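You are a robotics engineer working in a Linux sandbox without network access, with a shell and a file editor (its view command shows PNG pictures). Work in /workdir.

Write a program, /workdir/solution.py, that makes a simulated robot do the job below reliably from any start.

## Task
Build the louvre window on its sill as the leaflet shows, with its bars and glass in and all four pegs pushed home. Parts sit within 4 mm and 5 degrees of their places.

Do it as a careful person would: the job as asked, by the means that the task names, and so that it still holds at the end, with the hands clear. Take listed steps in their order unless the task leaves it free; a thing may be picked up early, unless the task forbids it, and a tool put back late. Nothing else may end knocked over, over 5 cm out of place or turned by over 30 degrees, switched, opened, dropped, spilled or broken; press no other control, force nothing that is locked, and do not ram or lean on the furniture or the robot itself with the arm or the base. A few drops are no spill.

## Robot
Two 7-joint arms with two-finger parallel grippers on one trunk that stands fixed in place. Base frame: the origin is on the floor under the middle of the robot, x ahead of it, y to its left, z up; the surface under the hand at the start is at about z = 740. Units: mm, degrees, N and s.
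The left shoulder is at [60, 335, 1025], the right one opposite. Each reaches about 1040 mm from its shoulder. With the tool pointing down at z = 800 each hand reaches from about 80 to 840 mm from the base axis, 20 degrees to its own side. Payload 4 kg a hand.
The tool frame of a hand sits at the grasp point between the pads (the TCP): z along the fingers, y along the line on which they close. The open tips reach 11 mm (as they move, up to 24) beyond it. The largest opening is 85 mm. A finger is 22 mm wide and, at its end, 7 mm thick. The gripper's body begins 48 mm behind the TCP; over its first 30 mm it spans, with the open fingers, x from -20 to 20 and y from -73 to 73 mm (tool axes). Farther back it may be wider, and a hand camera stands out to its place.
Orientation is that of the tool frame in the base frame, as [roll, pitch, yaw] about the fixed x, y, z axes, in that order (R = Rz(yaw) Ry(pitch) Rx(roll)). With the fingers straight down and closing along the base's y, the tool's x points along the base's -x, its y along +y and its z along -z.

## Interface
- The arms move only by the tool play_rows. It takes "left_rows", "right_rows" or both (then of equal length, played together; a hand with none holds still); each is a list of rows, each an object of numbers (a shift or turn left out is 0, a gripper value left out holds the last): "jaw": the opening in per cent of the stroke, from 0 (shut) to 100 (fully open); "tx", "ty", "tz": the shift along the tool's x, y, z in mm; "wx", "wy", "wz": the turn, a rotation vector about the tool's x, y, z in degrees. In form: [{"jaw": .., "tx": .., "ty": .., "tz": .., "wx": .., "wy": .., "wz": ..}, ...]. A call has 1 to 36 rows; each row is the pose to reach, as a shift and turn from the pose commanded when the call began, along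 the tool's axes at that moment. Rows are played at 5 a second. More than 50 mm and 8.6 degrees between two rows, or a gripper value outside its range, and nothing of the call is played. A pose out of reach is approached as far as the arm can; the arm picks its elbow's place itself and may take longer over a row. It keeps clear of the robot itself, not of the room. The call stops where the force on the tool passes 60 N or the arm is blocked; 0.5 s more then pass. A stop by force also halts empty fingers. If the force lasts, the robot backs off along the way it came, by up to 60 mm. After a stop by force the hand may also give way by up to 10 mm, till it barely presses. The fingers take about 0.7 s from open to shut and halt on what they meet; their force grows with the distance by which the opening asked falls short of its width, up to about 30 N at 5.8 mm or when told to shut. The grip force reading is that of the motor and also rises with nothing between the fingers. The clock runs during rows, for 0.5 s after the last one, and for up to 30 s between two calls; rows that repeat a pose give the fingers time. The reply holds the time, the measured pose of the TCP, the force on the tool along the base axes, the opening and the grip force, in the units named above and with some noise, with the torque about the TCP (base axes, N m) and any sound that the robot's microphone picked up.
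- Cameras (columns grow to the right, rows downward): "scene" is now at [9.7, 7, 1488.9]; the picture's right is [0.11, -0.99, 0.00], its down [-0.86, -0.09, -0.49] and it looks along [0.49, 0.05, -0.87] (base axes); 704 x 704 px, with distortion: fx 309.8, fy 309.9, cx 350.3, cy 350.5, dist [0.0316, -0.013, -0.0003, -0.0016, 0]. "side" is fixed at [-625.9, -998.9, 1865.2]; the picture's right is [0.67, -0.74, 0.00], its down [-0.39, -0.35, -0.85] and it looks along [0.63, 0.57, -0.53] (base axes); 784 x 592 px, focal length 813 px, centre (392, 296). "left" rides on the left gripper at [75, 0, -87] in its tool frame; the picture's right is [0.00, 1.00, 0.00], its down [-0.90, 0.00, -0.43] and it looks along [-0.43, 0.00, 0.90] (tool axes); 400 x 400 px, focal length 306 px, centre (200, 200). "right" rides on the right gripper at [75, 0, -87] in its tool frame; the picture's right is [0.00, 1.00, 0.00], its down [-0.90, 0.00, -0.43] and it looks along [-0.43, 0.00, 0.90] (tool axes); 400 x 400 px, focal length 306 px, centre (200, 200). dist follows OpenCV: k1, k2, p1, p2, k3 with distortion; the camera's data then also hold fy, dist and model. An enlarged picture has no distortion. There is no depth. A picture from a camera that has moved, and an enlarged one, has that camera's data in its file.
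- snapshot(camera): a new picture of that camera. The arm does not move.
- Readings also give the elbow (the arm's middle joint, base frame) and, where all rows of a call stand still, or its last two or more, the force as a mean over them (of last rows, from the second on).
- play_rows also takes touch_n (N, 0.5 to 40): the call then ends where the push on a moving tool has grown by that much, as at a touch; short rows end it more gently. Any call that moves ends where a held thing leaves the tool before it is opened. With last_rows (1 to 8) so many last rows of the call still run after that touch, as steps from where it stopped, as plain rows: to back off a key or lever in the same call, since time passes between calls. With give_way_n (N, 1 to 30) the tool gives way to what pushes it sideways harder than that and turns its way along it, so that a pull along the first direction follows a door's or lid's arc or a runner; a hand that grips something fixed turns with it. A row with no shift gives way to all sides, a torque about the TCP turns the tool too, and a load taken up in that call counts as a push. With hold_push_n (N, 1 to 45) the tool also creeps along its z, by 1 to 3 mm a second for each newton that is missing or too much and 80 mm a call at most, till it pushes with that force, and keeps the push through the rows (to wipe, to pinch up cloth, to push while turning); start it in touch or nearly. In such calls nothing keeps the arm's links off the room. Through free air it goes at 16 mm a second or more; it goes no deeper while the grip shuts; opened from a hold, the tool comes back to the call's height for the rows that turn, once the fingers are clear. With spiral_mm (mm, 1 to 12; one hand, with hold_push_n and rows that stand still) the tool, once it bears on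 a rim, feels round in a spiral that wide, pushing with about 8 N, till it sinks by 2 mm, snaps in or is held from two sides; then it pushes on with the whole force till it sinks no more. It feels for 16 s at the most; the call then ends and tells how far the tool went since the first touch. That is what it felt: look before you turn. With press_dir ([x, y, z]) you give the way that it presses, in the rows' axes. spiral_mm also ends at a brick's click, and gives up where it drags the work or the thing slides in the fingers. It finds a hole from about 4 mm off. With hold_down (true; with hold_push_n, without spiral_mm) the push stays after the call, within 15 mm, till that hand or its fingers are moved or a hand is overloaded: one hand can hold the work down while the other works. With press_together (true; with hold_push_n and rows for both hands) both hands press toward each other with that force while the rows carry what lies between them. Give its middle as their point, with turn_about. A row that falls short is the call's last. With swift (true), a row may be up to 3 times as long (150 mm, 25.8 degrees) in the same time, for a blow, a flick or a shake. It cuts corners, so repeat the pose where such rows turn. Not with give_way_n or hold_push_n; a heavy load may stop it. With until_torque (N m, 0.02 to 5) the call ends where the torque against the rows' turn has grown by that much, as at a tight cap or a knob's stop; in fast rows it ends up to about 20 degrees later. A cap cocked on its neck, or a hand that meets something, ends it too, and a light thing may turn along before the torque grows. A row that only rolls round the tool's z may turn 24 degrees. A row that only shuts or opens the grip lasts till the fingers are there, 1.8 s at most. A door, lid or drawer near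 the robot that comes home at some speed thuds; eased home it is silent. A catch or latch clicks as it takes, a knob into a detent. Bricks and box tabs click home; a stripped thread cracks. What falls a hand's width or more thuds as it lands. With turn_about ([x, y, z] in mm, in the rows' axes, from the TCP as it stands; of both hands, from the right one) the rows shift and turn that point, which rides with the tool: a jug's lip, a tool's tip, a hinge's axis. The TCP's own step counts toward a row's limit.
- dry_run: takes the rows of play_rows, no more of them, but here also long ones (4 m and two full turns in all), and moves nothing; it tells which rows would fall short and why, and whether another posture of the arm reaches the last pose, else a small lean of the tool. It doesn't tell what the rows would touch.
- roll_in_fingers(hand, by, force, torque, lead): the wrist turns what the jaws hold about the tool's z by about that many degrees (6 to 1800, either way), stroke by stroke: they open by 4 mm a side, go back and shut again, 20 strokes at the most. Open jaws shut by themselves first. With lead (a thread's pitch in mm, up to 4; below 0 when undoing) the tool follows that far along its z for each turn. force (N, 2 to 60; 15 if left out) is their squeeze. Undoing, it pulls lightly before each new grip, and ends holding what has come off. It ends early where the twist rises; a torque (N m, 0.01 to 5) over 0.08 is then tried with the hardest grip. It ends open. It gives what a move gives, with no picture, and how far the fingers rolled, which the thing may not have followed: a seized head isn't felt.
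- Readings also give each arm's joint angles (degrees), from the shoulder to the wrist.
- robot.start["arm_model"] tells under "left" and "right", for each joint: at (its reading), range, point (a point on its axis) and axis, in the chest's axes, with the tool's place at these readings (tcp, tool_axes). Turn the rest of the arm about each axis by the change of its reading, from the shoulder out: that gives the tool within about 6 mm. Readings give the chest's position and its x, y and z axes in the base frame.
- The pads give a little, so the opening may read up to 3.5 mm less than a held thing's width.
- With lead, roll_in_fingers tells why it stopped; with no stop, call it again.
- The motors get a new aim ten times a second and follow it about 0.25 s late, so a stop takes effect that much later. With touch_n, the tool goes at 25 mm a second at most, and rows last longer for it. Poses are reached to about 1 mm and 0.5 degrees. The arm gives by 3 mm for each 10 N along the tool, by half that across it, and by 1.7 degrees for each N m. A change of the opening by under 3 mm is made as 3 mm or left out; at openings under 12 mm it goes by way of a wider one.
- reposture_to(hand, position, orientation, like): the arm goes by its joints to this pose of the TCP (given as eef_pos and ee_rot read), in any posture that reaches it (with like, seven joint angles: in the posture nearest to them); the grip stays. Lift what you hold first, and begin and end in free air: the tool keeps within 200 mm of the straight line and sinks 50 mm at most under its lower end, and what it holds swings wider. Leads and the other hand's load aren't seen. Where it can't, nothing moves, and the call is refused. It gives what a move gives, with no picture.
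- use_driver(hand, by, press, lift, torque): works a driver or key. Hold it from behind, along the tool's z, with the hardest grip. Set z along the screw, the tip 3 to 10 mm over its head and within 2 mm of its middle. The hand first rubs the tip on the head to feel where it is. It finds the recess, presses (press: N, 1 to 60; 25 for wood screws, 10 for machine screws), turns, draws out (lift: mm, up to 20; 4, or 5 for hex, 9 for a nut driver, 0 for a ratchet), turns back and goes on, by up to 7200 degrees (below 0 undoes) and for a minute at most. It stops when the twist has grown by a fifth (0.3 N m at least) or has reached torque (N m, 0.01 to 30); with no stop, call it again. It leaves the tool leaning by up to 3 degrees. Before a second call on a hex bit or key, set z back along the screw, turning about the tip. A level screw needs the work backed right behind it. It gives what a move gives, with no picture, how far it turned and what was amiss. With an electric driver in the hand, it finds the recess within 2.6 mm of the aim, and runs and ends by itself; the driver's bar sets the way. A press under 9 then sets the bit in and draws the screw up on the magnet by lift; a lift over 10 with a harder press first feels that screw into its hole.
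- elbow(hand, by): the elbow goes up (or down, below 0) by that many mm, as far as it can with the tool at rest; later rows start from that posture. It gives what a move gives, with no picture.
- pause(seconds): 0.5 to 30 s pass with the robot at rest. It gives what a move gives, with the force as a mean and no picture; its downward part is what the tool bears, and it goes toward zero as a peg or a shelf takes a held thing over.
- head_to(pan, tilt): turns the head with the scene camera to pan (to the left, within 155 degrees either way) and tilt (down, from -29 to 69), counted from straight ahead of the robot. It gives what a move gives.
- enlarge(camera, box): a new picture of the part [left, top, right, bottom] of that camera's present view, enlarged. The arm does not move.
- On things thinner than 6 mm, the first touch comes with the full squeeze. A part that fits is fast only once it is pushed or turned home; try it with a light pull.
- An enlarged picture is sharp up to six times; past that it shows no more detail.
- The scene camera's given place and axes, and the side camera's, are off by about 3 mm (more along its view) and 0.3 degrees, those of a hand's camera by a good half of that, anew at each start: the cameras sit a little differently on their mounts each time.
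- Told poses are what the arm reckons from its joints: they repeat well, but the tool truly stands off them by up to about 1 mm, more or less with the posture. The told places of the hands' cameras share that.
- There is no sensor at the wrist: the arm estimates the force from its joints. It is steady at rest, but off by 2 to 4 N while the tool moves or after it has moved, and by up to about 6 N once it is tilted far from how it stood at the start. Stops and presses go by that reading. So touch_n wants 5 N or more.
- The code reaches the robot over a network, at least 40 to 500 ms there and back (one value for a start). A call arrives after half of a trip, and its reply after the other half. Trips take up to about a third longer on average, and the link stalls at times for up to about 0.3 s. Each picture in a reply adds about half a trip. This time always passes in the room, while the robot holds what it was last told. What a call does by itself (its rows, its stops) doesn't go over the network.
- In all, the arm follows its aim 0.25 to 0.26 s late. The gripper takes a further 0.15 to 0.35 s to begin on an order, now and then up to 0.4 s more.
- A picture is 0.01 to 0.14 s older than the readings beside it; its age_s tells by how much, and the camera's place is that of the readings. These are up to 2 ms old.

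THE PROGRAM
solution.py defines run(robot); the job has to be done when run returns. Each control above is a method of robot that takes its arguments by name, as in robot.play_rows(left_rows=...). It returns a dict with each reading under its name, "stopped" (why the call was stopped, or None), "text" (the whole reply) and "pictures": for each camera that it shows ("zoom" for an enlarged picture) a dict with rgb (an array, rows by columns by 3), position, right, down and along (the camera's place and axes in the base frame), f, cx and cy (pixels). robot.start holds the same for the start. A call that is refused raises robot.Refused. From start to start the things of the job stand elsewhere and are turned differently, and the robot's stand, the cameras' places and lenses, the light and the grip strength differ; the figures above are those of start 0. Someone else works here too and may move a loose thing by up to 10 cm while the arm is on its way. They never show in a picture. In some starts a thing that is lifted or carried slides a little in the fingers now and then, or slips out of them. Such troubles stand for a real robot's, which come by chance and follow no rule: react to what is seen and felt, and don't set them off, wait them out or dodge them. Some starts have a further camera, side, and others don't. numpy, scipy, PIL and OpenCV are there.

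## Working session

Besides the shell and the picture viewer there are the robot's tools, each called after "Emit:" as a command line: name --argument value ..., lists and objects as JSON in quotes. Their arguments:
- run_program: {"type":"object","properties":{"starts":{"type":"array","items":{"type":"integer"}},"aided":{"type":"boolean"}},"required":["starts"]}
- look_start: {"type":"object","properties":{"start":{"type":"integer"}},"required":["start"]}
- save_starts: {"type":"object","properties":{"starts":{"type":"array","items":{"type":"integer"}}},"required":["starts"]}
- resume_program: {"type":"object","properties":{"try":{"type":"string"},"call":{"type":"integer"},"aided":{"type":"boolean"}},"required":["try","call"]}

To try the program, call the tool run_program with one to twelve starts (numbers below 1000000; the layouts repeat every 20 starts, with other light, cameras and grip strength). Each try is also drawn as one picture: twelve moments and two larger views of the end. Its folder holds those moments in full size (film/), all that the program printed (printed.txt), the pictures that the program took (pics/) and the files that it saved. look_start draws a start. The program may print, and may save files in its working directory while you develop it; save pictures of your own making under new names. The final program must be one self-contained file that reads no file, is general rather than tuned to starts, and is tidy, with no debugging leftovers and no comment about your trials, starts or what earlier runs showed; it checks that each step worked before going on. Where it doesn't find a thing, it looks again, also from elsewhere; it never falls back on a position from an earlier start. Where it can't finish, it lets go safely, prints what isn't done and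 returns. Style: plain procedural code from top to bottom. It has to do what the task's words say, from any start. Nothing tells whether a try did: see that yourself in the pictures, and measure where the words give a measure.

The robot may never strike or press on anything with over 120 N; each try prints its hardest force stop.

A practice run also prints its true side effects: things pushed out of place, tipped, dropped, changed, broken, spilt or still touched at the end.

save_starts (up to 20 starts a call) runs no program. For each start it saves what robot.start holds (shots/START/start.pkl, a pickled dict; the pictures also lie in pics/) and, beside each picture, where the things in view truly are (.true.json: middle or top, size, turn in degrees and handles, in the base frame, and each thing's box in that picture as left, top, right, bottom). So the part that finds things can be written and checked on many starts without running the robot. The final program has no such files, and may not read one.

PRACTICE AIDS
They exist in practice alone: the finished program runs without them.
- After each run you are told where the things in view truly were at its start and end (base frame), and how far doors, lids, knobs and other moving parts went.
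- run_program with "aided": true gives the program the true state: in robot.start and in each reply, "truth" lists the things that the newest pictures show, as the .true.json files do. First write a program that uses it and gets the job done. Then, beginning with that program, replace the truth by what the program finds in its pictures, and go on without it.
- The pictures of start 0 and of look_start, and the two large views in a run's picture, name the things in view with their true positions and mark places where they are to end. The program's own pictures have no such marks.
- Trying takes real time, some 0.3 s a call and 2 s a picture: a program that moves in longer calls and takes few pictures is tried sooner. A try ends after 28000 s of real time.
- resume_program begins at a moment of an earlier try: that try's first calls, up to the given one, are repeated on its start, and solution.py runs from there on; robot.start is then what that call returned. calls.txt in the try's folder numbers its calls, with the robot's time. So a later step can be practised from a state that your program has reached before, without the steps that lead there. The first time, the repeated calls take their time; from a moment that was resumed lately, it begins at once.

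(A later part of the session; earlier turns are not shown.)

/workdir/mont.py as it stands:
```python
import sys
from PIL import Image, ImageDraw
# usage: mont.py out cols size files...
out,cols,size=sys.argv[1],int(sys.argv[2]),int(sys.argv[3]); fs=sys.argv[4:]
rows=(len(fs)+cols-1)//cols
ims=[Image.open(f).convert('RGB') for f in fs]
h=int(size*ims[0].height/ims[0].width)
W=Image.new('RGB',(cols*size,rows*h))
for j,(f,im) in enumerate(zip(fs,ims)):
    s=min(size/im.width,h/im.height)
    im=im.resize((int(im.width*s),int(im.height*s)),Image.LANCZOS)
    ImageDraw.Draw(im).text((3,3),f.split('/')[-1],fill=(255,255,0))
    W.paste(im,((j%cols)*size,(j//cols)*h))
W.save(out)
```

```bash
cd /workdir && cut -c1-330 runs/030_start46/log.txt
```

```text
1 start [('window si', [590.0, 42.0, 760.0], -94.0), ('frame peg', [520.0, 186.0, 767.0], -92.0)] [('[674.4 173.6 786.8]', [2.1, 1.4, 0.6], [-0.24, 0.07, 0.06]), ('[486.2 186.5 781.0]', [1.7, 1.1, 0.3], [-0.33, 0.0, 0.09])]
3 wait [('window si', [590.0, 42.0, 760.0], -94.0), ('frame peg', [520.0, 186.0, 767.0], -92.0)] [('[674.4 173.6 786.8]', [2.2, 1.4, 0.7], [-0.22, 0.07, 0.07]), ('[486.1 186.5 781.0]', [1.6, 0.9, 0.1], [-0.32, -0.07, 0.09])]
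5 wait [('window si', [590.0, 42.0, 760.0], -94.0), ('frame peg', [520.0, 186.0, 767.0], -92.0)] [('[674.4 173.6 786.8]', [2.1, 1.3, 0.8], [-0.23, 0.07, 0.05]), ('[486.1 186.5 781.0]', [1.8, 0.9, 0.1], [-0.33, -0.03, 0.09])]
7 wait [('window si', [590.0, 42.0, 760.0], -94.0), ('frame peg', [520.0, 186.0, 767.0], -92.0)] [('[674.4 173.6 786.8]', [2.3, 1.3, 0.6], [-0.26, 0.09, 0.08]), ('[486.1 186.5 781.0]', [2.0, 0.7, 0.3], [-0.31, 0.0, 0.11])]
8    > play_rows ('r', '[485.1 186.4 781.2]', '[-0.9 -0.5 1.8]', 24.4) 
9 open [('window si', [590.0, 42.0, 760.0], -94.0), ('frame peg', [520.0, 186.0, 767.0], -92.0)] [('[674.4 173.6 786.8]', [2.4, 1.3, 0.6], [-0.24, 0.07, 0.05]), ('[485.1 186.4 781.2]', [-0.9, -0.5, 1.8], [-0.24, -0.11, 0.32])]
10    > play_rows ('r', '[485.1 186.3 781.1]', '[-0.9 -0.6 1.7]', 14.4) 
11 shut [('window si', [590.0, 42.0, 760.0], -94.0), ('frame peg', [520.0, 186.0, 767.0], -92.0)] [('[674.4 173.6 786.8]', [2.4, 1.3, 0.7], [-0.24, 0.07, 0.07]), ('[485.1 186.3 781.1]', [-0.9, -0.6, 1.7], [-0.26, -0.1, 0.32])]
12    > play_rows ('r', '[481.0 188.3 780.2]', '[-4.8 2.6 -1.2]', 24.4) 
13 open [('window si', [565.0, 47.0, 760.0], -92.0), ('frame peg', [491.0, 189.0, 767.0], -91.0)] [('[673.9 173.7 786.6]', [-0.5, 0.9, 0.7], [-0.12, 0.06, 0.15]), ('[481.0 188.3 780.2]', [-4.8, 2.6, -1.2], [-0.62, -0.54, 0.1])]
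14    > play_rows ('r', '[481.1 188.0 780.3]', '[-5.7 0.7 0.2]', 14.4) 
15 shut [('window si', [565.0, 47.0, 760.0], -92.0), ('frame peg', [491.0, 189.0, 767.0], -90.0)] [('[674.2 173.6 786.8]', [-0.6, 0.9, 0.7], [-0.1, 0.05, 0.17]), ('[481.1 188.0 780.3]', [-5.7, 0.7, 0.2], [-0.61, -0.64, -0.08])]
16    > play_rows ('r', '[480.8 188.2 780.2]', '[-1.3 0.6 0.0]', 24.4) 
17 open [('window si', [565.0, 47.0, 760.0], -92.0), ('frame peg', [491.0, 189.0, 766.0], -90.0)] [('[674.3 173.6 786.7]', [-0.5, 0.9, 0.7], [-0.11, 0.09, 0.15]), ('[480.8 188.2 780.2]', [-1.3, 0.6, 0.0], [-0.39, -0.12, 0.0])]
18    > play_rows ('r', '[480.8 188.3 780.6]', '[-0.9 -0.2 0.8]', 14.4) 
19 shut [('window si', [565.0, 47.0, 760.0], -92.0), ('frame peg', [491.0, 189.0, 766.0], -91.0)] [('[674.3 173.6 786.7]', [-0.5, 0.9, 0.6], [-0.13, 0.07, 0.16]), ('[480.8 188.3 780.6]', [-0.9, -0.2, 0.8], [-0.26, -0.11, 0.06])]
20    > play_rows ('r', '[480.6 188.3 780.5]', '[-0.7 -0.5 0.1]', 24.4) 
21 open [('window si', [565.0, 47.0, 760.0], -92.0), ('frame peg', [491.0, 189.0, 766.0], -91.0)] [('[674.3 173.6 786.7]', [-0.5, 0.9, 0.7], [-0.12, 0.08, 0.16]), ('[480.6 188.3 780.5]', [-0.7, -0.5, 0.1], [-0.29, -0.05, 0.07])]
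```

View /workdir/runs/030_start46/film.png

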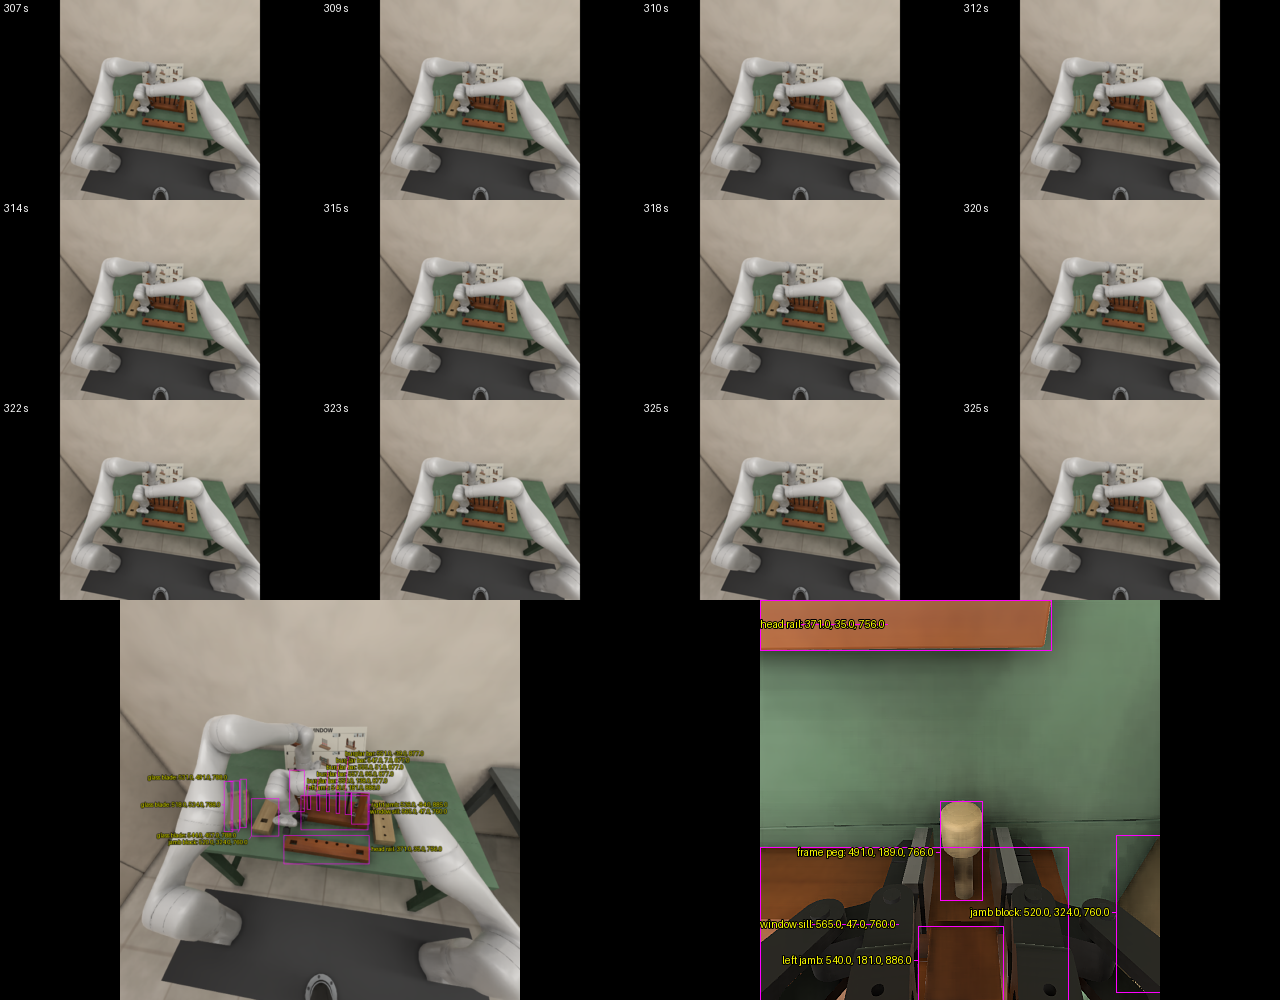

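```bash
cd /workdir && for f in t7 t8 t9 t10; do echo "--- $f"; cat dev/$f.py; done; for r in 015 016 017 018 019; do echo "=== $r"; cut -c1-200 runs/${r}_*/log.txt | head -50; done
```

```text
--- t7
def run(robot):
    job.clear(); job.update(robot=robot,last=dict(robot.start),parts=[]); dev_start(robot)
    set_up_cameras(); survey()
    for bar, hole in zip(job["bars"], (2, 1, 0, -1, -2)): set_bar(bar, hole)
    park("right")
    sill=job['sill']
    for side in (1,-1): set_jamb(side); job['jambs'][side]['pose']=sill['pose']@shift(FRAME_X,side*JAMB_Y)
    clear_rail(); park("left"); dev_save("jambs")
    for side in (1,-1): set_peg(sill,side)
    park("right"); leans(); dev_save("pegs")
    find_blades()
    for k,b in enumerate(job['blades']): set_blade(b,k)
    park("left"); leans(); dev_save("blades")
--- t8
def run(robot):
    job.clear(); job.update(robot=robot,last=dict(robot.start),parts=[]); dev_start(robot)
    dev_load('/workdir/runs/010_start21/job_jambs.pkl'); sill=job['sill']
    for side in (1,-1): set_peg(sill,side)
    park("right"); leans(); dev_save("pegs")
    find_blades()
    for k,b in enumerate(job['blades']): set_blade(b,k)
    park("left"); leans(); dev_save("blades")
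--- t9
def run(robot):
    job.clear(); job.update(robot=robot,last=dict(robot.start),parts=[]); dev_start(robot)
    dev_load('/workdir/runs/011_start21/job_blades.pkl'); sill=job['sill']; rail=job['rail']
    seat=set_rail(); dev_save('railtouch'); DBG['loud']=1
    call('pause',seconds=1)
    for r in(2,3,4):
        start=tool_pose('left')
        a=np.radians(np.arange(1,25)*30); k=r*np.minimum(1,np.minimum(np.arange(1,25),np.arange(23,-1,-1))/3)
        rep=call('play_rows',left_rows=[{'tx':float(q*np.cos(t)),'ty':float(q*np.sin(t))} for t,q in zip(a,k)],hold_push_n=6)
        note(r,fmt(between(seat,rail['pose']),2),rep['text'].split('head pan')[1][20:])
        if between(seat,rail['pose'])[2]<2: break
    let_go('left',sill,85); park('left')
    v=[look('scene',np.vstack([corners(rail),corners(sill)]),15)]; fit(v,[(rail,(3,3,3,1,1,1))],4); note(fmt(between(seat,rail['pose']),2)); draw(v,[rail,sill]); dev_save('rail'); DBG['loud']=0
    for side in (1,-1): set_peg(rail,side)
    park('right')
    v=[look('scene',np.vstack([corners(rail),corners(sill)]),15)]; fit(v,[(rail,(3,3,3,1,1,1))],4); note(fmt(between(seat,rail['pose']),2)); draw(v,[rail,sill])
--- t10
def run(robot):
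    job.clear(); job.update(robot=robot,last=dict(robot.start),parts=[]); dev_start(robot)
    dev_load('/workdir/runs/014_start22/job_left_sill_peg.pkl'); sill=job['sill']
    sill['model']=beam_model(124, 370, 40, FRAME_X, (18.8, 28.8), 5.25, -15)
    clear_rail(); hand='right'
    stop=sill['pose']@shift(62+16,139,-8)@pointing(0,90)
    travel('left',stop,opening=0); note('left',job['last']['left_joint angles'])
    feel('left',sill['pose']@shift(62+7,139,-8)@pointing(0,90),5,1.); note(fmt(between(sill['pose'],tool_pose('left'))))
    peg=fetch_peg(hand)
    seat = shift(-62, JAMB_Y, -15)
    start = seat @ rolled(hand, sill["pose"] @ seat @ shift(-PEG_SHAFT - 20), peg_grip()) @ shift(-12)
    travel(hand, tool_for(hand, sill["pose"] @ start @ shift(12 - PEG_SHAFT - 20)))
    note('#####')
    goal=sill['pose']@start; home=sill['pose']@seat
    sight(hand,[sill],40,np.array([10,2,20,1,5,1]))
    line_up(hand,goal@shift(-43),(50,0,0)); t0=tool_pose(hand); note('f0',fmt(job['last']['right_force']),fmt(job['last']['left_force']))
    for k in range(1,19):
        play(hand,tool_pose(hand),[shift(*goal[:3,0]*(8+2*k))@t0]*3)
        note('step',fmt(between(home,peg['pose']),2),fmt(job['last']['right_force']),fmt(job['last']['left_force']),fmt(between(sill['pose'],tool_pose('left'))[:3]))
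        if k in(4,8,12,18): draw([look('right',corners(peg),25)],[sill])
        if job['last']['right_force'][0]<-35: break
    note(DBG['reply']['text'])
=== 015
1 spot head rail [1] [383.9 75.1 772.0][-0.00 0.00 -8.67] [0.0 -0.1 -0.0 -0.0 -0.0 0.0] 1.00
2 spot head rail [2] [383.9 75.3 772.0][-0.00 0.00 -8.66] [-0.1 0.1 -0.0 -0.0 0.0 0.0] 1.00
4 spot head rail [4] [384.6 74.2 772.0][-0.00 0.00 -8.67] [0.9 -0.9 -0.0 0.0 0.0 -0.0] 0.97
6 grip head rail [0.1 -0.3 -0.2 -0.0 0.1 0.3] [37.1, 38.9, -1.3, 112.7, 1.6, 28.4, 59.5]
9    > play_rows ('l', '[350.2 71.2 766.6]', '[-1.1 -0.2 -1.3]', 57.9) stopped in row 9 (left hand): TOUCH
14 spot head rail [14] [350.1 72.2 772.2][-0.20 -0.10 5.04] [0.5 1.1 -0.0 -0.0 0.0 -0.1] 1.00
15 spot head rail [15] [350.2 72.3 772.2][-0.20 -0.10 5.06] [0.1 0.2 -0.0 -0.0 0.0 0.0] 1.00
17 spot peg block [17] [532.4 -376.5 777.0][-0.00 -0.00 24.49] [0.8 0.9 -0.0 -0.0 0.0 -0.1] 0.98
19 grip peg [-0.5 -0.7 0.3 -0.0 0.1 -0.1] [-63.0, 74.2, -81.0, 112.2, 84.1, 63.2, 156.0]
20 aside [0.0 0.0 0.0] roll 0
22 ##### 0 0 {}
23 spot sill [23] [552.9 40.8 780.0][-0.00 0.00 5.14] [-0.0 -0.0 -0.0 0.0 -0.0 0.0] 0.97
26 sight [25, 26] [0.2 -0.7 -0.0 0.2 0.6 0.4] held [1.00 0.00] anchors [0.95 1.00] True ['[-0.4 -1.1 -1.0]', '[-0.0 -0.0 -0.0]']
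27 lined [0.04 0.09 -0.24] [-0.07 -0.16 0.26] [37.1, 61.9, -49.0, 80.8, 67.4, 61.6, 81.2]
27 f0 [-1.2 -0.8 0.4]
28    > play_rows ('r', '[421.9 169.5 776.0]', '[4.3 2.3 -1.3]', 14.4) stopped in row 12 (right hand): TOUCH
29 in False [-26.55 0.78 -0.65 0.02 0.04 0.49] [3.8 2.8 -1.9]
30 out [-51.64 0.33 0.12 -0.07 -0.16 0.26] [0.7 0.8 -0.7]
30 ##### 0 1 {}
31 spot sill [31] [554.3 41.3 780.0][0.00 0.00 4.51] [1.4 0.4 -0.0 -0.0 -0.0 -0.6] 0.97
34 sight [33, 34] [0.1 0.0 0.0 -0.1 -0.1 -0.2] held [0.97 0.00] anchors [1.00 0.96] True ['[-0.5 -1.4 -1.4]', '[0.0 -0.0 0.0]']
37 lined [0.43 -0.42 -0.11] [0.22 -0.13 0.22] [37.2, 61.7, -48.3, 80.2, 66.5, 61.2, 81.3]
37 f0 [-0.5 0.4 -0.5]
38    > play_rows ('r', '[422.2 170.4 777.4]', '[-0.2 2.0 -1.6]', 14.4) stopped in row 10 (right hand): TOUCH
39 in False [-29.13 -0.10 0.45 0.22 -0.03 -0.08] [1.2 2.2 -1.2]
40 out [-50.71 -0.33 1.05 0.22 -0.03 -0.18] [-0.1 -0.7 0.3]
40 ##### 0 -1 {}
41 spot sill [41] [552.5 41.1 780.0][0.00 0.00 5.31] [-1.8 -0.1 -0.0 -0.0 -0.0 0.8] 0.98
44 sight [43, 44] [-0.5 -0.1 -0.0 -0.0 1.9 -0.1] held [0.96 0.00] anchors [0.98 1.00] True ['[-0.4 -1.2 -1.2]', '[-0.0 0.0 -0.0]']
45 lined [-0.37 -0.34 0.28] [-0.18 0.02 0.02] [38.6, 60.8, -46.5, 82.1, 67.6, 60.2, 79.0]
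45 f0 [-0.2 -1.0 0.9]
46    > play_rows ('r', '[419.2 169.1 775.6]', '[2.1 2.5 -1.3]', 14.4) stopped in row 11 (right hand): TOUCH
47 in False [-28.08 0.52 -1.23 -0.09 0.12 0.15] [2.0 2.3 -1.1]
48 out [-51.33 -0.29 -0.80 -0.18 0.02 0.02] [-0.2 0.3 -0.8]
48 ##### 1 0 {}
49 spot sill [49] [550.4 41.0 780.0][0.00 0.00 6.25] [-2.0 0.0 -0.0 -0.0 -0.0 0.9] 0.98
52 sight [51, 52] [-0.8 0.1 0.0 -0.0 1.2 -0.1] held [1.00 0.00] anchors [0.98 0.50] True ['[-0.4 -1.4 -1.2]', '[-0.1 -0.0 -0.1]']
53 lined [0.26 -0.30 0.27] [0.30 -0.06 0.02] [39.2, 59.5, -45.2, 84.7, 68.9, 58.2, 77.0]
53 f0 [-0.5 -1.5 -2.5]
54    > play_rows ('r', '[413.7 167.3 776.4]', '[1.5 0.2 -2.6]', 14.4) stopped in row 11 (right hand): TOUCH
55 in False [-28.62 1.39 -0.18 0.30 -0.06 0.22] [2.4 0.5 -2.4]
56 out [-50.81 0.87 0.42 0.30 -0.06 0.12] [0.4 -1.0 -2.9]
56 ##### -1 0 {}
57 spot sill [57] [548.6 40.6 780.0][0.00 0.00 7.05] [-1.8 -0.2 -0.0 -0.0 -0.0 0.8] 0.97
60 sight [59, 60] [-0.6 0.0 0.5 -0.0 1.2 -0.0] held [1.00 0.00] anchors [0.98 0.25] True ['[-0.3 -1.2 -1.1]', '[-0.0 -0.0 -0.0]']
62 lined [0.45 -0.25 0.25] [-0.17 0.29 0.30] [39.8, 58.6, -44.3, 86.4, 69.4, 57.4, 76.3]
62 f0 [-1.7 -1.2 -0.1]
63    > play_rows ('r', '[410.2 163.1 776.9]', '[-1.7 0.7 -0.6]', 14.4) stopped in row 11 (right hand): TOUCH
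64 in False [-28.19 -0.46 0.04 -0.08 0.49 0.43] [-1.1 2.0 -1.6]
65 out [-49.95 -1.77 0.31 -0.17 0.29 -0.00] [-0.1 -1.0 -1.1]
=== 016
1 spot head rail [1] [383.9 75.1 772.0][-0.00 0.00 -8.67] [0.0 -0.1 -0.0 -0.0 -0.0 0.0] 1.00
2 spot head rail [2] [383.9 75.3 772.0][-0.00 0.00 -8.66] [-0.1 0.2 -0.0 -0.0 0.0 0.0] 1.00
4 spot head rail [4] [384.6 74.3 772.0][-0.00 0.00 -8.68] [0.8 -0.8 -0.0 -0.0 0.0 -0.0] 1.00
6 grip head rail [0.3 0.2 0.1 -0.2 -0.1 -0.2] [37.4, 39.0, -1.0, 112.5, 1.3, 28.7, 59.2]
9    > play_rows ('l', '[349.3 70.6 766.2]', '[-1.0 0.0 -1.8]', 57.9) stopped in row 9 (left hand): TOUCH
14 spot head rail [14] [349.3 71.7 772.0][-0.00 0.00 5.01] [0.0 0.9 -0.0 -0.0 -0.0 0.1] 0.99
15 spot head rail [15] [349.3 71.7 772.0][-0.00 0.00 5.04] [0.1 0.0 -0.0 -0.0 0.0 0.0] 1.00
17 spot peg block [17] [532.3 -376.4 777.0][-0.00 -0.00 24.50] [0.8 0.9 -0.0 -0.0 0.0 -0.1] 0.98
19 grip peg [-0.7 -0.5 0.6 -0.4 -0.0 0.1] [-63.2, 74.5, -81.2, 112.1, 84.0, 63.3, 156.2]
20 aside [0.0 0.0 0.0] roll 0
22 #####
24 sight [23, 24] [0.3 -0.4 -0.1 0.1 0.5 0.3] held [1.00 0.00] anchors [0.98 1.00] True ['[-0.4 -1.3 -1.1]', '[-0.0 -0.0 -0.0]']
25 SHORT left [-146.5 4.8 -222.9 -7.1 4.4 -21.6] [-51.3, 79.1, -150.0, 92.9, 58.6, 117.5, 175.3]
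=== 017
1 spot head rail [1] [383.9 75.1 772.0][-0.00 0.00 -8.67] [0.0 -0.1 -0.0 -0.0 -0.0 0.0] 1.00
2 spot head rail [2] [383.9 75.3 772.0][-0.00 0.00 -8.66] [-0.1 0.2 -0.0 -0.0 0.0 0.0] 1.00
4 spot head rail [4] [384.6 74.4 772.0][-0.00 0.00 -8.66] [0.8 -0.7 -0.0 0.0 -0.0 0.0] 1.00
6 grip head rail [0.2 -0.3 -0.6 -0.1 0.1 0.0] [37.1, 38.9, -1.2, 112.6, 1.2, 28.5, 59.6]
9    > play_rows ('l', '[350.3 71.1 766.7]', '[0.2 0.4 -2.4]', 57.9) stopped in row 9 (left hand): TOUCH
14 spot head rail [14] [350.3 71.6 772.0][0.20 0.00 5.40] [0.5 0.4 -0.0 -0.0 -0.0 0.3] 0.99
15 spot head rail [15] [350.5 71.7 772.0][0.20 0.00 5.42] [0.2 0.1 -0.0 -0.0 0.0 0.0] 1.00
17 spot peg block [17] [532.3 -376.4 777.0][-0.00 -0.00 24.57] [0.7 0.9 -0.0 -0.0 0.0 -0.1] 0.99
19 grip peg [-0.2 0.1 0.4 0.1 -0.1 -0.1] [-63.1, 74.2, -81.0, 112.6, 84.6, 62.9, 155.7]
20 aside [0.0 0.0 0.0] roll 0
22 #####
24 sight [23, 24] [0.3 -0.4 0.0 0.1 0.7 0.3] held [1.00 0.00] anchors [0.95 1.00] True ['[-0.4 -1.4 -1.1]', '[-0.0 -0.0 -0.0]']
25 lined [0.15 0.07 0.35] [0.15 -0.03 0.26] [36.6, 62.0, -49.6, 80.7, 67.3, 61.7, 81.5]
25 f0 [-1.1 -1.6 -0.3]
28 step [-50.59 0.15 0.62 0.15 -0.03 0.26] [-1.8 -1.5 -0.3]
30 step [-48.58 0.27 -0.48 0.15 -0.03 0.26] [-1.1 -1.4 -0.4]
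32 step [-47.56 -0.72 0.42 0.15 -0.03 0.26] [-0.8 -1.2 -0.7]
34 step [-45.89 -0.07 0.82 0.15 -0.03 0.26] [-0.9 -1.4 -0.6]
37 step [-44.37 0.10 -0.08 0.15 -0.03 0.26] [-0.8 -1.0 -0.5]
39 step [-42.84 -0.74 0.12 0.15 -0.03 0.26] [-1.4 0.0 0.2]
41 step [-41.61 -0.12 0.18 0.15 0.07 0.36] [-3.0 0.2 -0.3]
43 step [-41.65 -0.15 0.32 0.15 0.27 0.25] [-5.3 -0.9 -0.5]
45    > play_rows ('r', '[419.9 168.8 777.4]', '[-8.4 -2.2 1.0]', 14.4) 
46 step [-40.78 0.08 0.38 0.05 0.07 0.33] [-8.2 -2.1 1.0]
47    > play_rows ('r', '[423.8 170.3 778.0]', '[-9.1 -1.4 1.3]', 14.4) 
48 step [-36.72 1.19 1.05 0.15 -0.13 0.16] [-9.0 -1.4 1.2]
49    > play_rows ('r', '[425.0 170.2 777.5]', '[-9.3 0.1 1.6]', 14.4) 
50 step [-35.54 1.07 0.55 0.25 -0.13 0.38] [-9.2 0.1 1.5]
51    > play_rows ('r', '[425.7 170.1 777.5]', '[-9.5 1.5 1.7]', 14.4) 
52 step [-34.85 1.01 0.55 0.35 -0.13 0.61] [-9.5 1.5 1.7]
55 SHORT right [-4.7 -4.1 2.3 0.1 -0.0 0.5] [34.7, 60.1, -50.7, 76.9, 64.2, 64.4, 87.7]
60 push [-41.8 0.3 -0.1] [-0.8 -1.4 -1.6]
62 push [-38.9 -0.2 -0.0] [-0.7 -1.6 -1.9]
64 push [-36.2 0.3 0.4] [-2.2 -1.9 -2.7]
65 SHORT right [3.0 1.1 -0.7 0.3 -0.2 -0.3] [46.0, 58.6, -40.1, 89.6, 81.2, 60.0, 60.9]
66 push [-35.9 1.1 -0.9] [-5.8 -2.2 -2.5]
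67    > play_rows ('r', '[409.7 167.7 779.8]', '[-7.7 -2.3 -2.2]', 0.0) 
68 push [-32.0 0.2 -0.6] [-7.9 -2.4 -2.2]
69 SHORT right [-3.1 -0.4 1.5 0.2 -0.5 0.4] [45.2, 58.6, -39.7, 88.9, 81.5, 59.5, 61.3]
70 push [-23.6 -0.0 0.9] [-0.5 -0.5 -0.7]
72 push [-22.5 -1.0 0.0] [-1.2 -1.0 -0.8]
74 push [-20.9 -0.5 0.1] [-0.8 -0.6 -1.1]
77 push [-18.3 -0.1 0.3] [-0.8 -1.1 -1.2]
79 push [-14.9 0.2 0.2] [-1.5 -1.5 0.2]
81 push [-14.0 1.3 0.8] [-4.0 -2.2 2.2]
83 push [-9.3 0.7 0.9] [-3.1 -1.3 2.5]
85 push [-3.2 -0.7 0.7] [-1.4 -1.0 3.4]
87 push [-3.3 -0.2 0.5] [-1.3 -1.2 3.8]
88    > play_rows ('r', '[438.9 171.0 780.7]', '[-4.8 -1.6 6.0]', 0.0) 
89 push [-2.5 0.9 0.3] [-4.8 -1.6 6.0]
=== 018
1 spot head rail [1] [383.9 75.1 772.0][-0.00 0.00 -8.67] [0.0 -0.1 -0.0 -0.0 -0.0 0.0] 1.00
2 spot head rail [2] [383.9 75.3 772.0][-0.00 0.00 -8.66] [-0.1 0.2 -0.0 -0.0 0.0 0.0] 1.00
4 spot head rail [4] [384.6 74.3 772.0][-0.00 0.00 -8.67] [0.8 -0.9 -0.0 0.0 -0.0 -0.0] 1.00
6 grip head rail [-0.4 -0.5 -0.0 -0.1 -0.3 0.3] [37.5, 39.0, -0.9, 112.5, 1.5, 28.6, 59.5]
9    > play_rows ('l', '[349.7 72.0 772.3]', '[0.3 0.5 0.0]', 57.9) stopped in row 6 (left hand): TOUCH
14 spot head rail [14] [347.2 70.3 778.3][-0.20 0.00 5.18] [-2.6 -0.8 -0.0 -0.0 -0.0 -0.2] 0.77
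15 spot head rail [15] [347.4 70.3 778.3][-0.20 0.00 5.16] [0.2 0.0 -0.0 -0.0 -0.0 -0.0] 0.80
16 left [9.1, 53.1, -10.0, 76.6, 10.2, 51.0, 63.3]
17    > play_rows ('l', '[615.1 185.2 773.4]', '[0.2 -0.1 -0.9]', 0.0) stopped in row 9 (left hand): TOUCH
18 [74.9 138.3 -6.5 127.3 -127.3 0.4]
20 spot peg block [20] [532.5 -376.4 777.0][-0.00 -0.00 24.69] [0.9 0.9 -0.0 -0.0 -0.0 0.1] 0.99
22 grip peg [-0.3 -0.8 -0.4 0.1 0.1 0.4] [-63.1, 74.1, -81.0, 112.2, 84.1, 63.2, 155.9]
23 aside [0.0 0.0 0.0] roll 0
25 #####
27 sight [26, 27] [0.3 -1.0 -0.2 0.2 0.7 0.4] held [1.00 0.00] anchors [0.98 1.00] True ['[-0.3 -1.3 -1.1]', '[0.0 0.0 -0.0]']
30 lined [0.04 -0.21 0.01] [-0.20 0.28 -0.04] [37.1, 62.0, -49.1, 80.2, 66.7, 62.1, 81.4]
30 f0 [-0.4 -0.1 -1.1] [1.3 -0.3 -1.2]
31 step [-45.21 0.05 0.45 -0.20 0.28 -0.04] [-0.5 -0.7 -1.1] [1.3 -0.2 -1.3] [74.9 138.7 -6.6]
32 step [-42.82 -0.07 0.35 -0.20 0.28 -0.04] [-1.0 -0.3 -0.8] [1.3 -0.3 -1.2] [74.9 138.6 -6.6]
33 step [-41.79 0.44 0.42 -0.20 0.38 -0.04] [-3.4 -0.4 -0.7] [1.4 -0.2 -1.3] [74.8 138.7 -6.6]
34    > play_rows ('r', '[418.8 168.9 777.5]', '[-8.1 -1.6 0.9]', 14.4) 
34 step [-41.72 0.31 0.14 -0.20 -0.02 0.16] [-8.1 -1.6 0.9] [1.6 -0.3 -1.3] [74.8 138.6 -6.5]
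36    > play_rows ('r', '[421.0 169.5 777.7]', '[-10.5 -0.4 1.2]', 14.4) 
36 step [-39.65 0.70 0.09 -0.11 0.78 0.09] [-10.5 -0.4 1.2] [4.1 -0.6 -2.0] [76.3 138.4 -6.1]
37    > play_rows ('r', '[424.0 169.5 776.9]', '[-12.2 -0.6 -0.1]', 14.4) 
37 step [-36.57 0.44 -0.59 -0.10 0.38 0.09] [-12.2 -0.6 -0.1] [5.6 -1.0 -2.1] [77.0 138.5 -5.8]
38    > play_rows ('r', '[426.6 169.6 777.0]', '[-13.1 -0.9 -0.5]', 14.4) 
38 step [-34.00 0.34 -0.52 -0.10 0.48 0.19] [-13.1 -0.9 -0.5] [6.7 -0.7 -2.1] [77.4 138.2 -5.5]
39    > play_rows ('r', '[428.1 169.9 777.1]', '[-15.0 0.0 -1.3]', 14.4) 
39 step [-32.47 0.38 -0.41 -0.49 0.48 0.08] [-15.0 0.0 -1.3] [9.3 0.6 -3.2] [78.8 138.5 -5.4]
41    > play_rows ('r', '[429.7 170.1 777.7]', '[-16.9 0.0 -1.1]', 14.4) 
41 step [-30.91 0.52 0.12 0.09 0.68 -0.06] [-16.9 0.0 -1.1] [11.7 0.4 -4.1] [80.1 138.2 -4.9]
42    > play_rows ('r', '[431.9 170.4 777.2]', '[-17.8 0.1 -2.1]', 14.4) 
42 step [-28.56 0.63 -0.19 -0.30 0.08 0.23] [-17.8 0.1 -2.1] [13.1 0.4 -4.5] [81.2 138.0 -4.9]
43    > play_rows ('r', '[434.1 170.3 777.6]', '[-20.4 0.5 -1.5]', 14.4) 
43 step [-26.44 0.40 0.12 -0.20 0.38 0.36] [-20.4 0.5 -1.5] [14.5 0.3 -4.5] [81.9 137.7 -4.8]
44    > play_rows ('r', '[436.6 170.9 778.0]', '[-21.2 1.9 -1.9]', 14.4) 
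44 step [-23.88 0.73 0.55 -0.01 0.28 0.11] [-21.2 1.9 -1.9] [15.2 0.2 -4.8] [82.2 137.6 -4.7]
46    > play_rows ('r', '[439.1 171.2 777.7]', '[-21.8 2.9 -1.0]', 14.4) 
46 step [-21.32 0.72 0.31 -0.20 0.08 -0.04] [-21.8 2.9 -1.0] [15.4 0.1 -4.9] [82.3 137.6 -4.7]
47    > play_rows ('r', '[441.4 171.2 778.1]', '[-21.8 4.1 -1.1]', 14.7) 
47 step [-19.11 0.48 0.58 -0.30 0.48 -0.06] [-21.8 4.1 -1.1] [15.7 0.0 -5.0] [82.6 137.5 -4.7]
48    > play_rows ('r', '[443.0 171.6 777.9]', '[-22.6 3.6 -1.1]', 14.7) 
48 step [-17.46 0.83 0.41 0.09 0.38 -0.06] [-22.6 3.6 -1.1] [15.8 0.0 -5.0] [82.6 137.5 -4.7]
49    > play_rows ('r', '[444.0 171.2 778.3]', '[-22.8 5.8 -1.7]', 14.7) 
49 step [-16.50 0.32 0.82 -0.30 0.38 0.14] [-22.8 5.8 -1.7] [16.0 -0.2 -5.1] [82.8 137.5 -4.7]
50    > play_rows ('r', '[447.4 171.6 777.9]', '[-23.9 5.5 -0.2]', 14.7) 
50 step [-13.06 0.41 0.45 -0.30 0.28 0.14] [-23.9 5.5 -0.2] [17.1 -0.3 -5.1] [83.2 137.1 -4.6]
51    > play_rows ('r', '[449.1 171.8 777.8]', '[-23.8 5.5 0.2]', 14.7) 
51 step [-11.32 0.54 0.38 0.38 0.18 -0.08] [-23.8 5.5 0.2] [17.1 -0.3 -5.2] [83.2 137.1 -4.6]
=== 019cut: 'runs/019_*/log.txt': No such file or directory
```

```bash
cd /workdir && ls runs/018_start22/ runs/019_start22 runs/020_start22 runs/021_start22 | tr '\n' ' '; sed -n 50,70p runs/018_start22/log.txt | cut -c1-200; python mont.py /tmp/m.png 4 400 runs/018_start22/ov*.jpg
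```

```text
runs/018_start22/: calls.txt film.png log.txt ov0004.jpg ov0020.jpg ov0026.jpg ov0027.jpg ov0035.jpg ov0040.jpg ov0045.jpg ov0052.jpg printed.txt solution.py views.pkl  runs/019_start22: calls.txt film.png printed.txt solution.py  runs/020_start22: calls.txt film.png job_left_sill_peg.pkl job_trouble.pkl log.txt ov0004.jpg ov0017.jpg ov0024.jpg ov0025.jpg ov0066.jpg ov0067.jpg ov0068.jpg printed.txt solution.py views.pkl  runs/021_start22: calls.txt film.png job_left_sill_peg.pkl job_right_sill_peg.pkl job_trouble.pkl log.txt ov0004.jpg ov0017.jpg ov0026.jpg ov0027.jpg ov0034.jpg ov0035.jpg ov0069.jpg ov0070.jpg ov0075.jpg ov0077.jpg ov0084.jpg ov0085.jpg ov0086.jpg printed.txt solution.py views.pkl 51 step [-11.32 0.54 0.38 0.38 0.18 -0.08] [-23.8 5.5 0.2] [17.1 -0.3 -5.2] [83.2 137.1 -4.6]
52 time_s: 332.6
left_eef_pos: [623.6, 184.8, 775.4]
left_ee_rot: [-178.9, -0.5, -84.9]
left_force: [17.1, -0.3, -5.2]
left_mean force: [17.19, -0.36, -5.17]
left_wrist_torque: [-0.32, 0.26, -0.12]
left_width: 0.0
left_grip_force: 22.7
left_joint angles: [9.0, 52.8, -10.0, 76.8, 10.3, 50.2, 63.3]
left_elbow: [390.9, 283.0, 1280.1]
right_eef_pos: [449.1, 171.8, 777.8]
right_ee_rot: [179.6, 14.9, -174.9]
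right_force: [-23.8, 5.5, 0.2]
right_mean force: [-23.81, 5.33, 0.28]
right_wrist_torque: [0.06, 0.09, 0.29]
right_width: 14.7
right_grip_force: 42.7
right_joint angles: [34.8, 64.2, -49.7, 74.3, 66.7, 62.9, 87.8]
right_elbow: [374.0, -121.2, 1212.0]
right joints allow a turn about the tool's z of: [340.0, -90.0]
```

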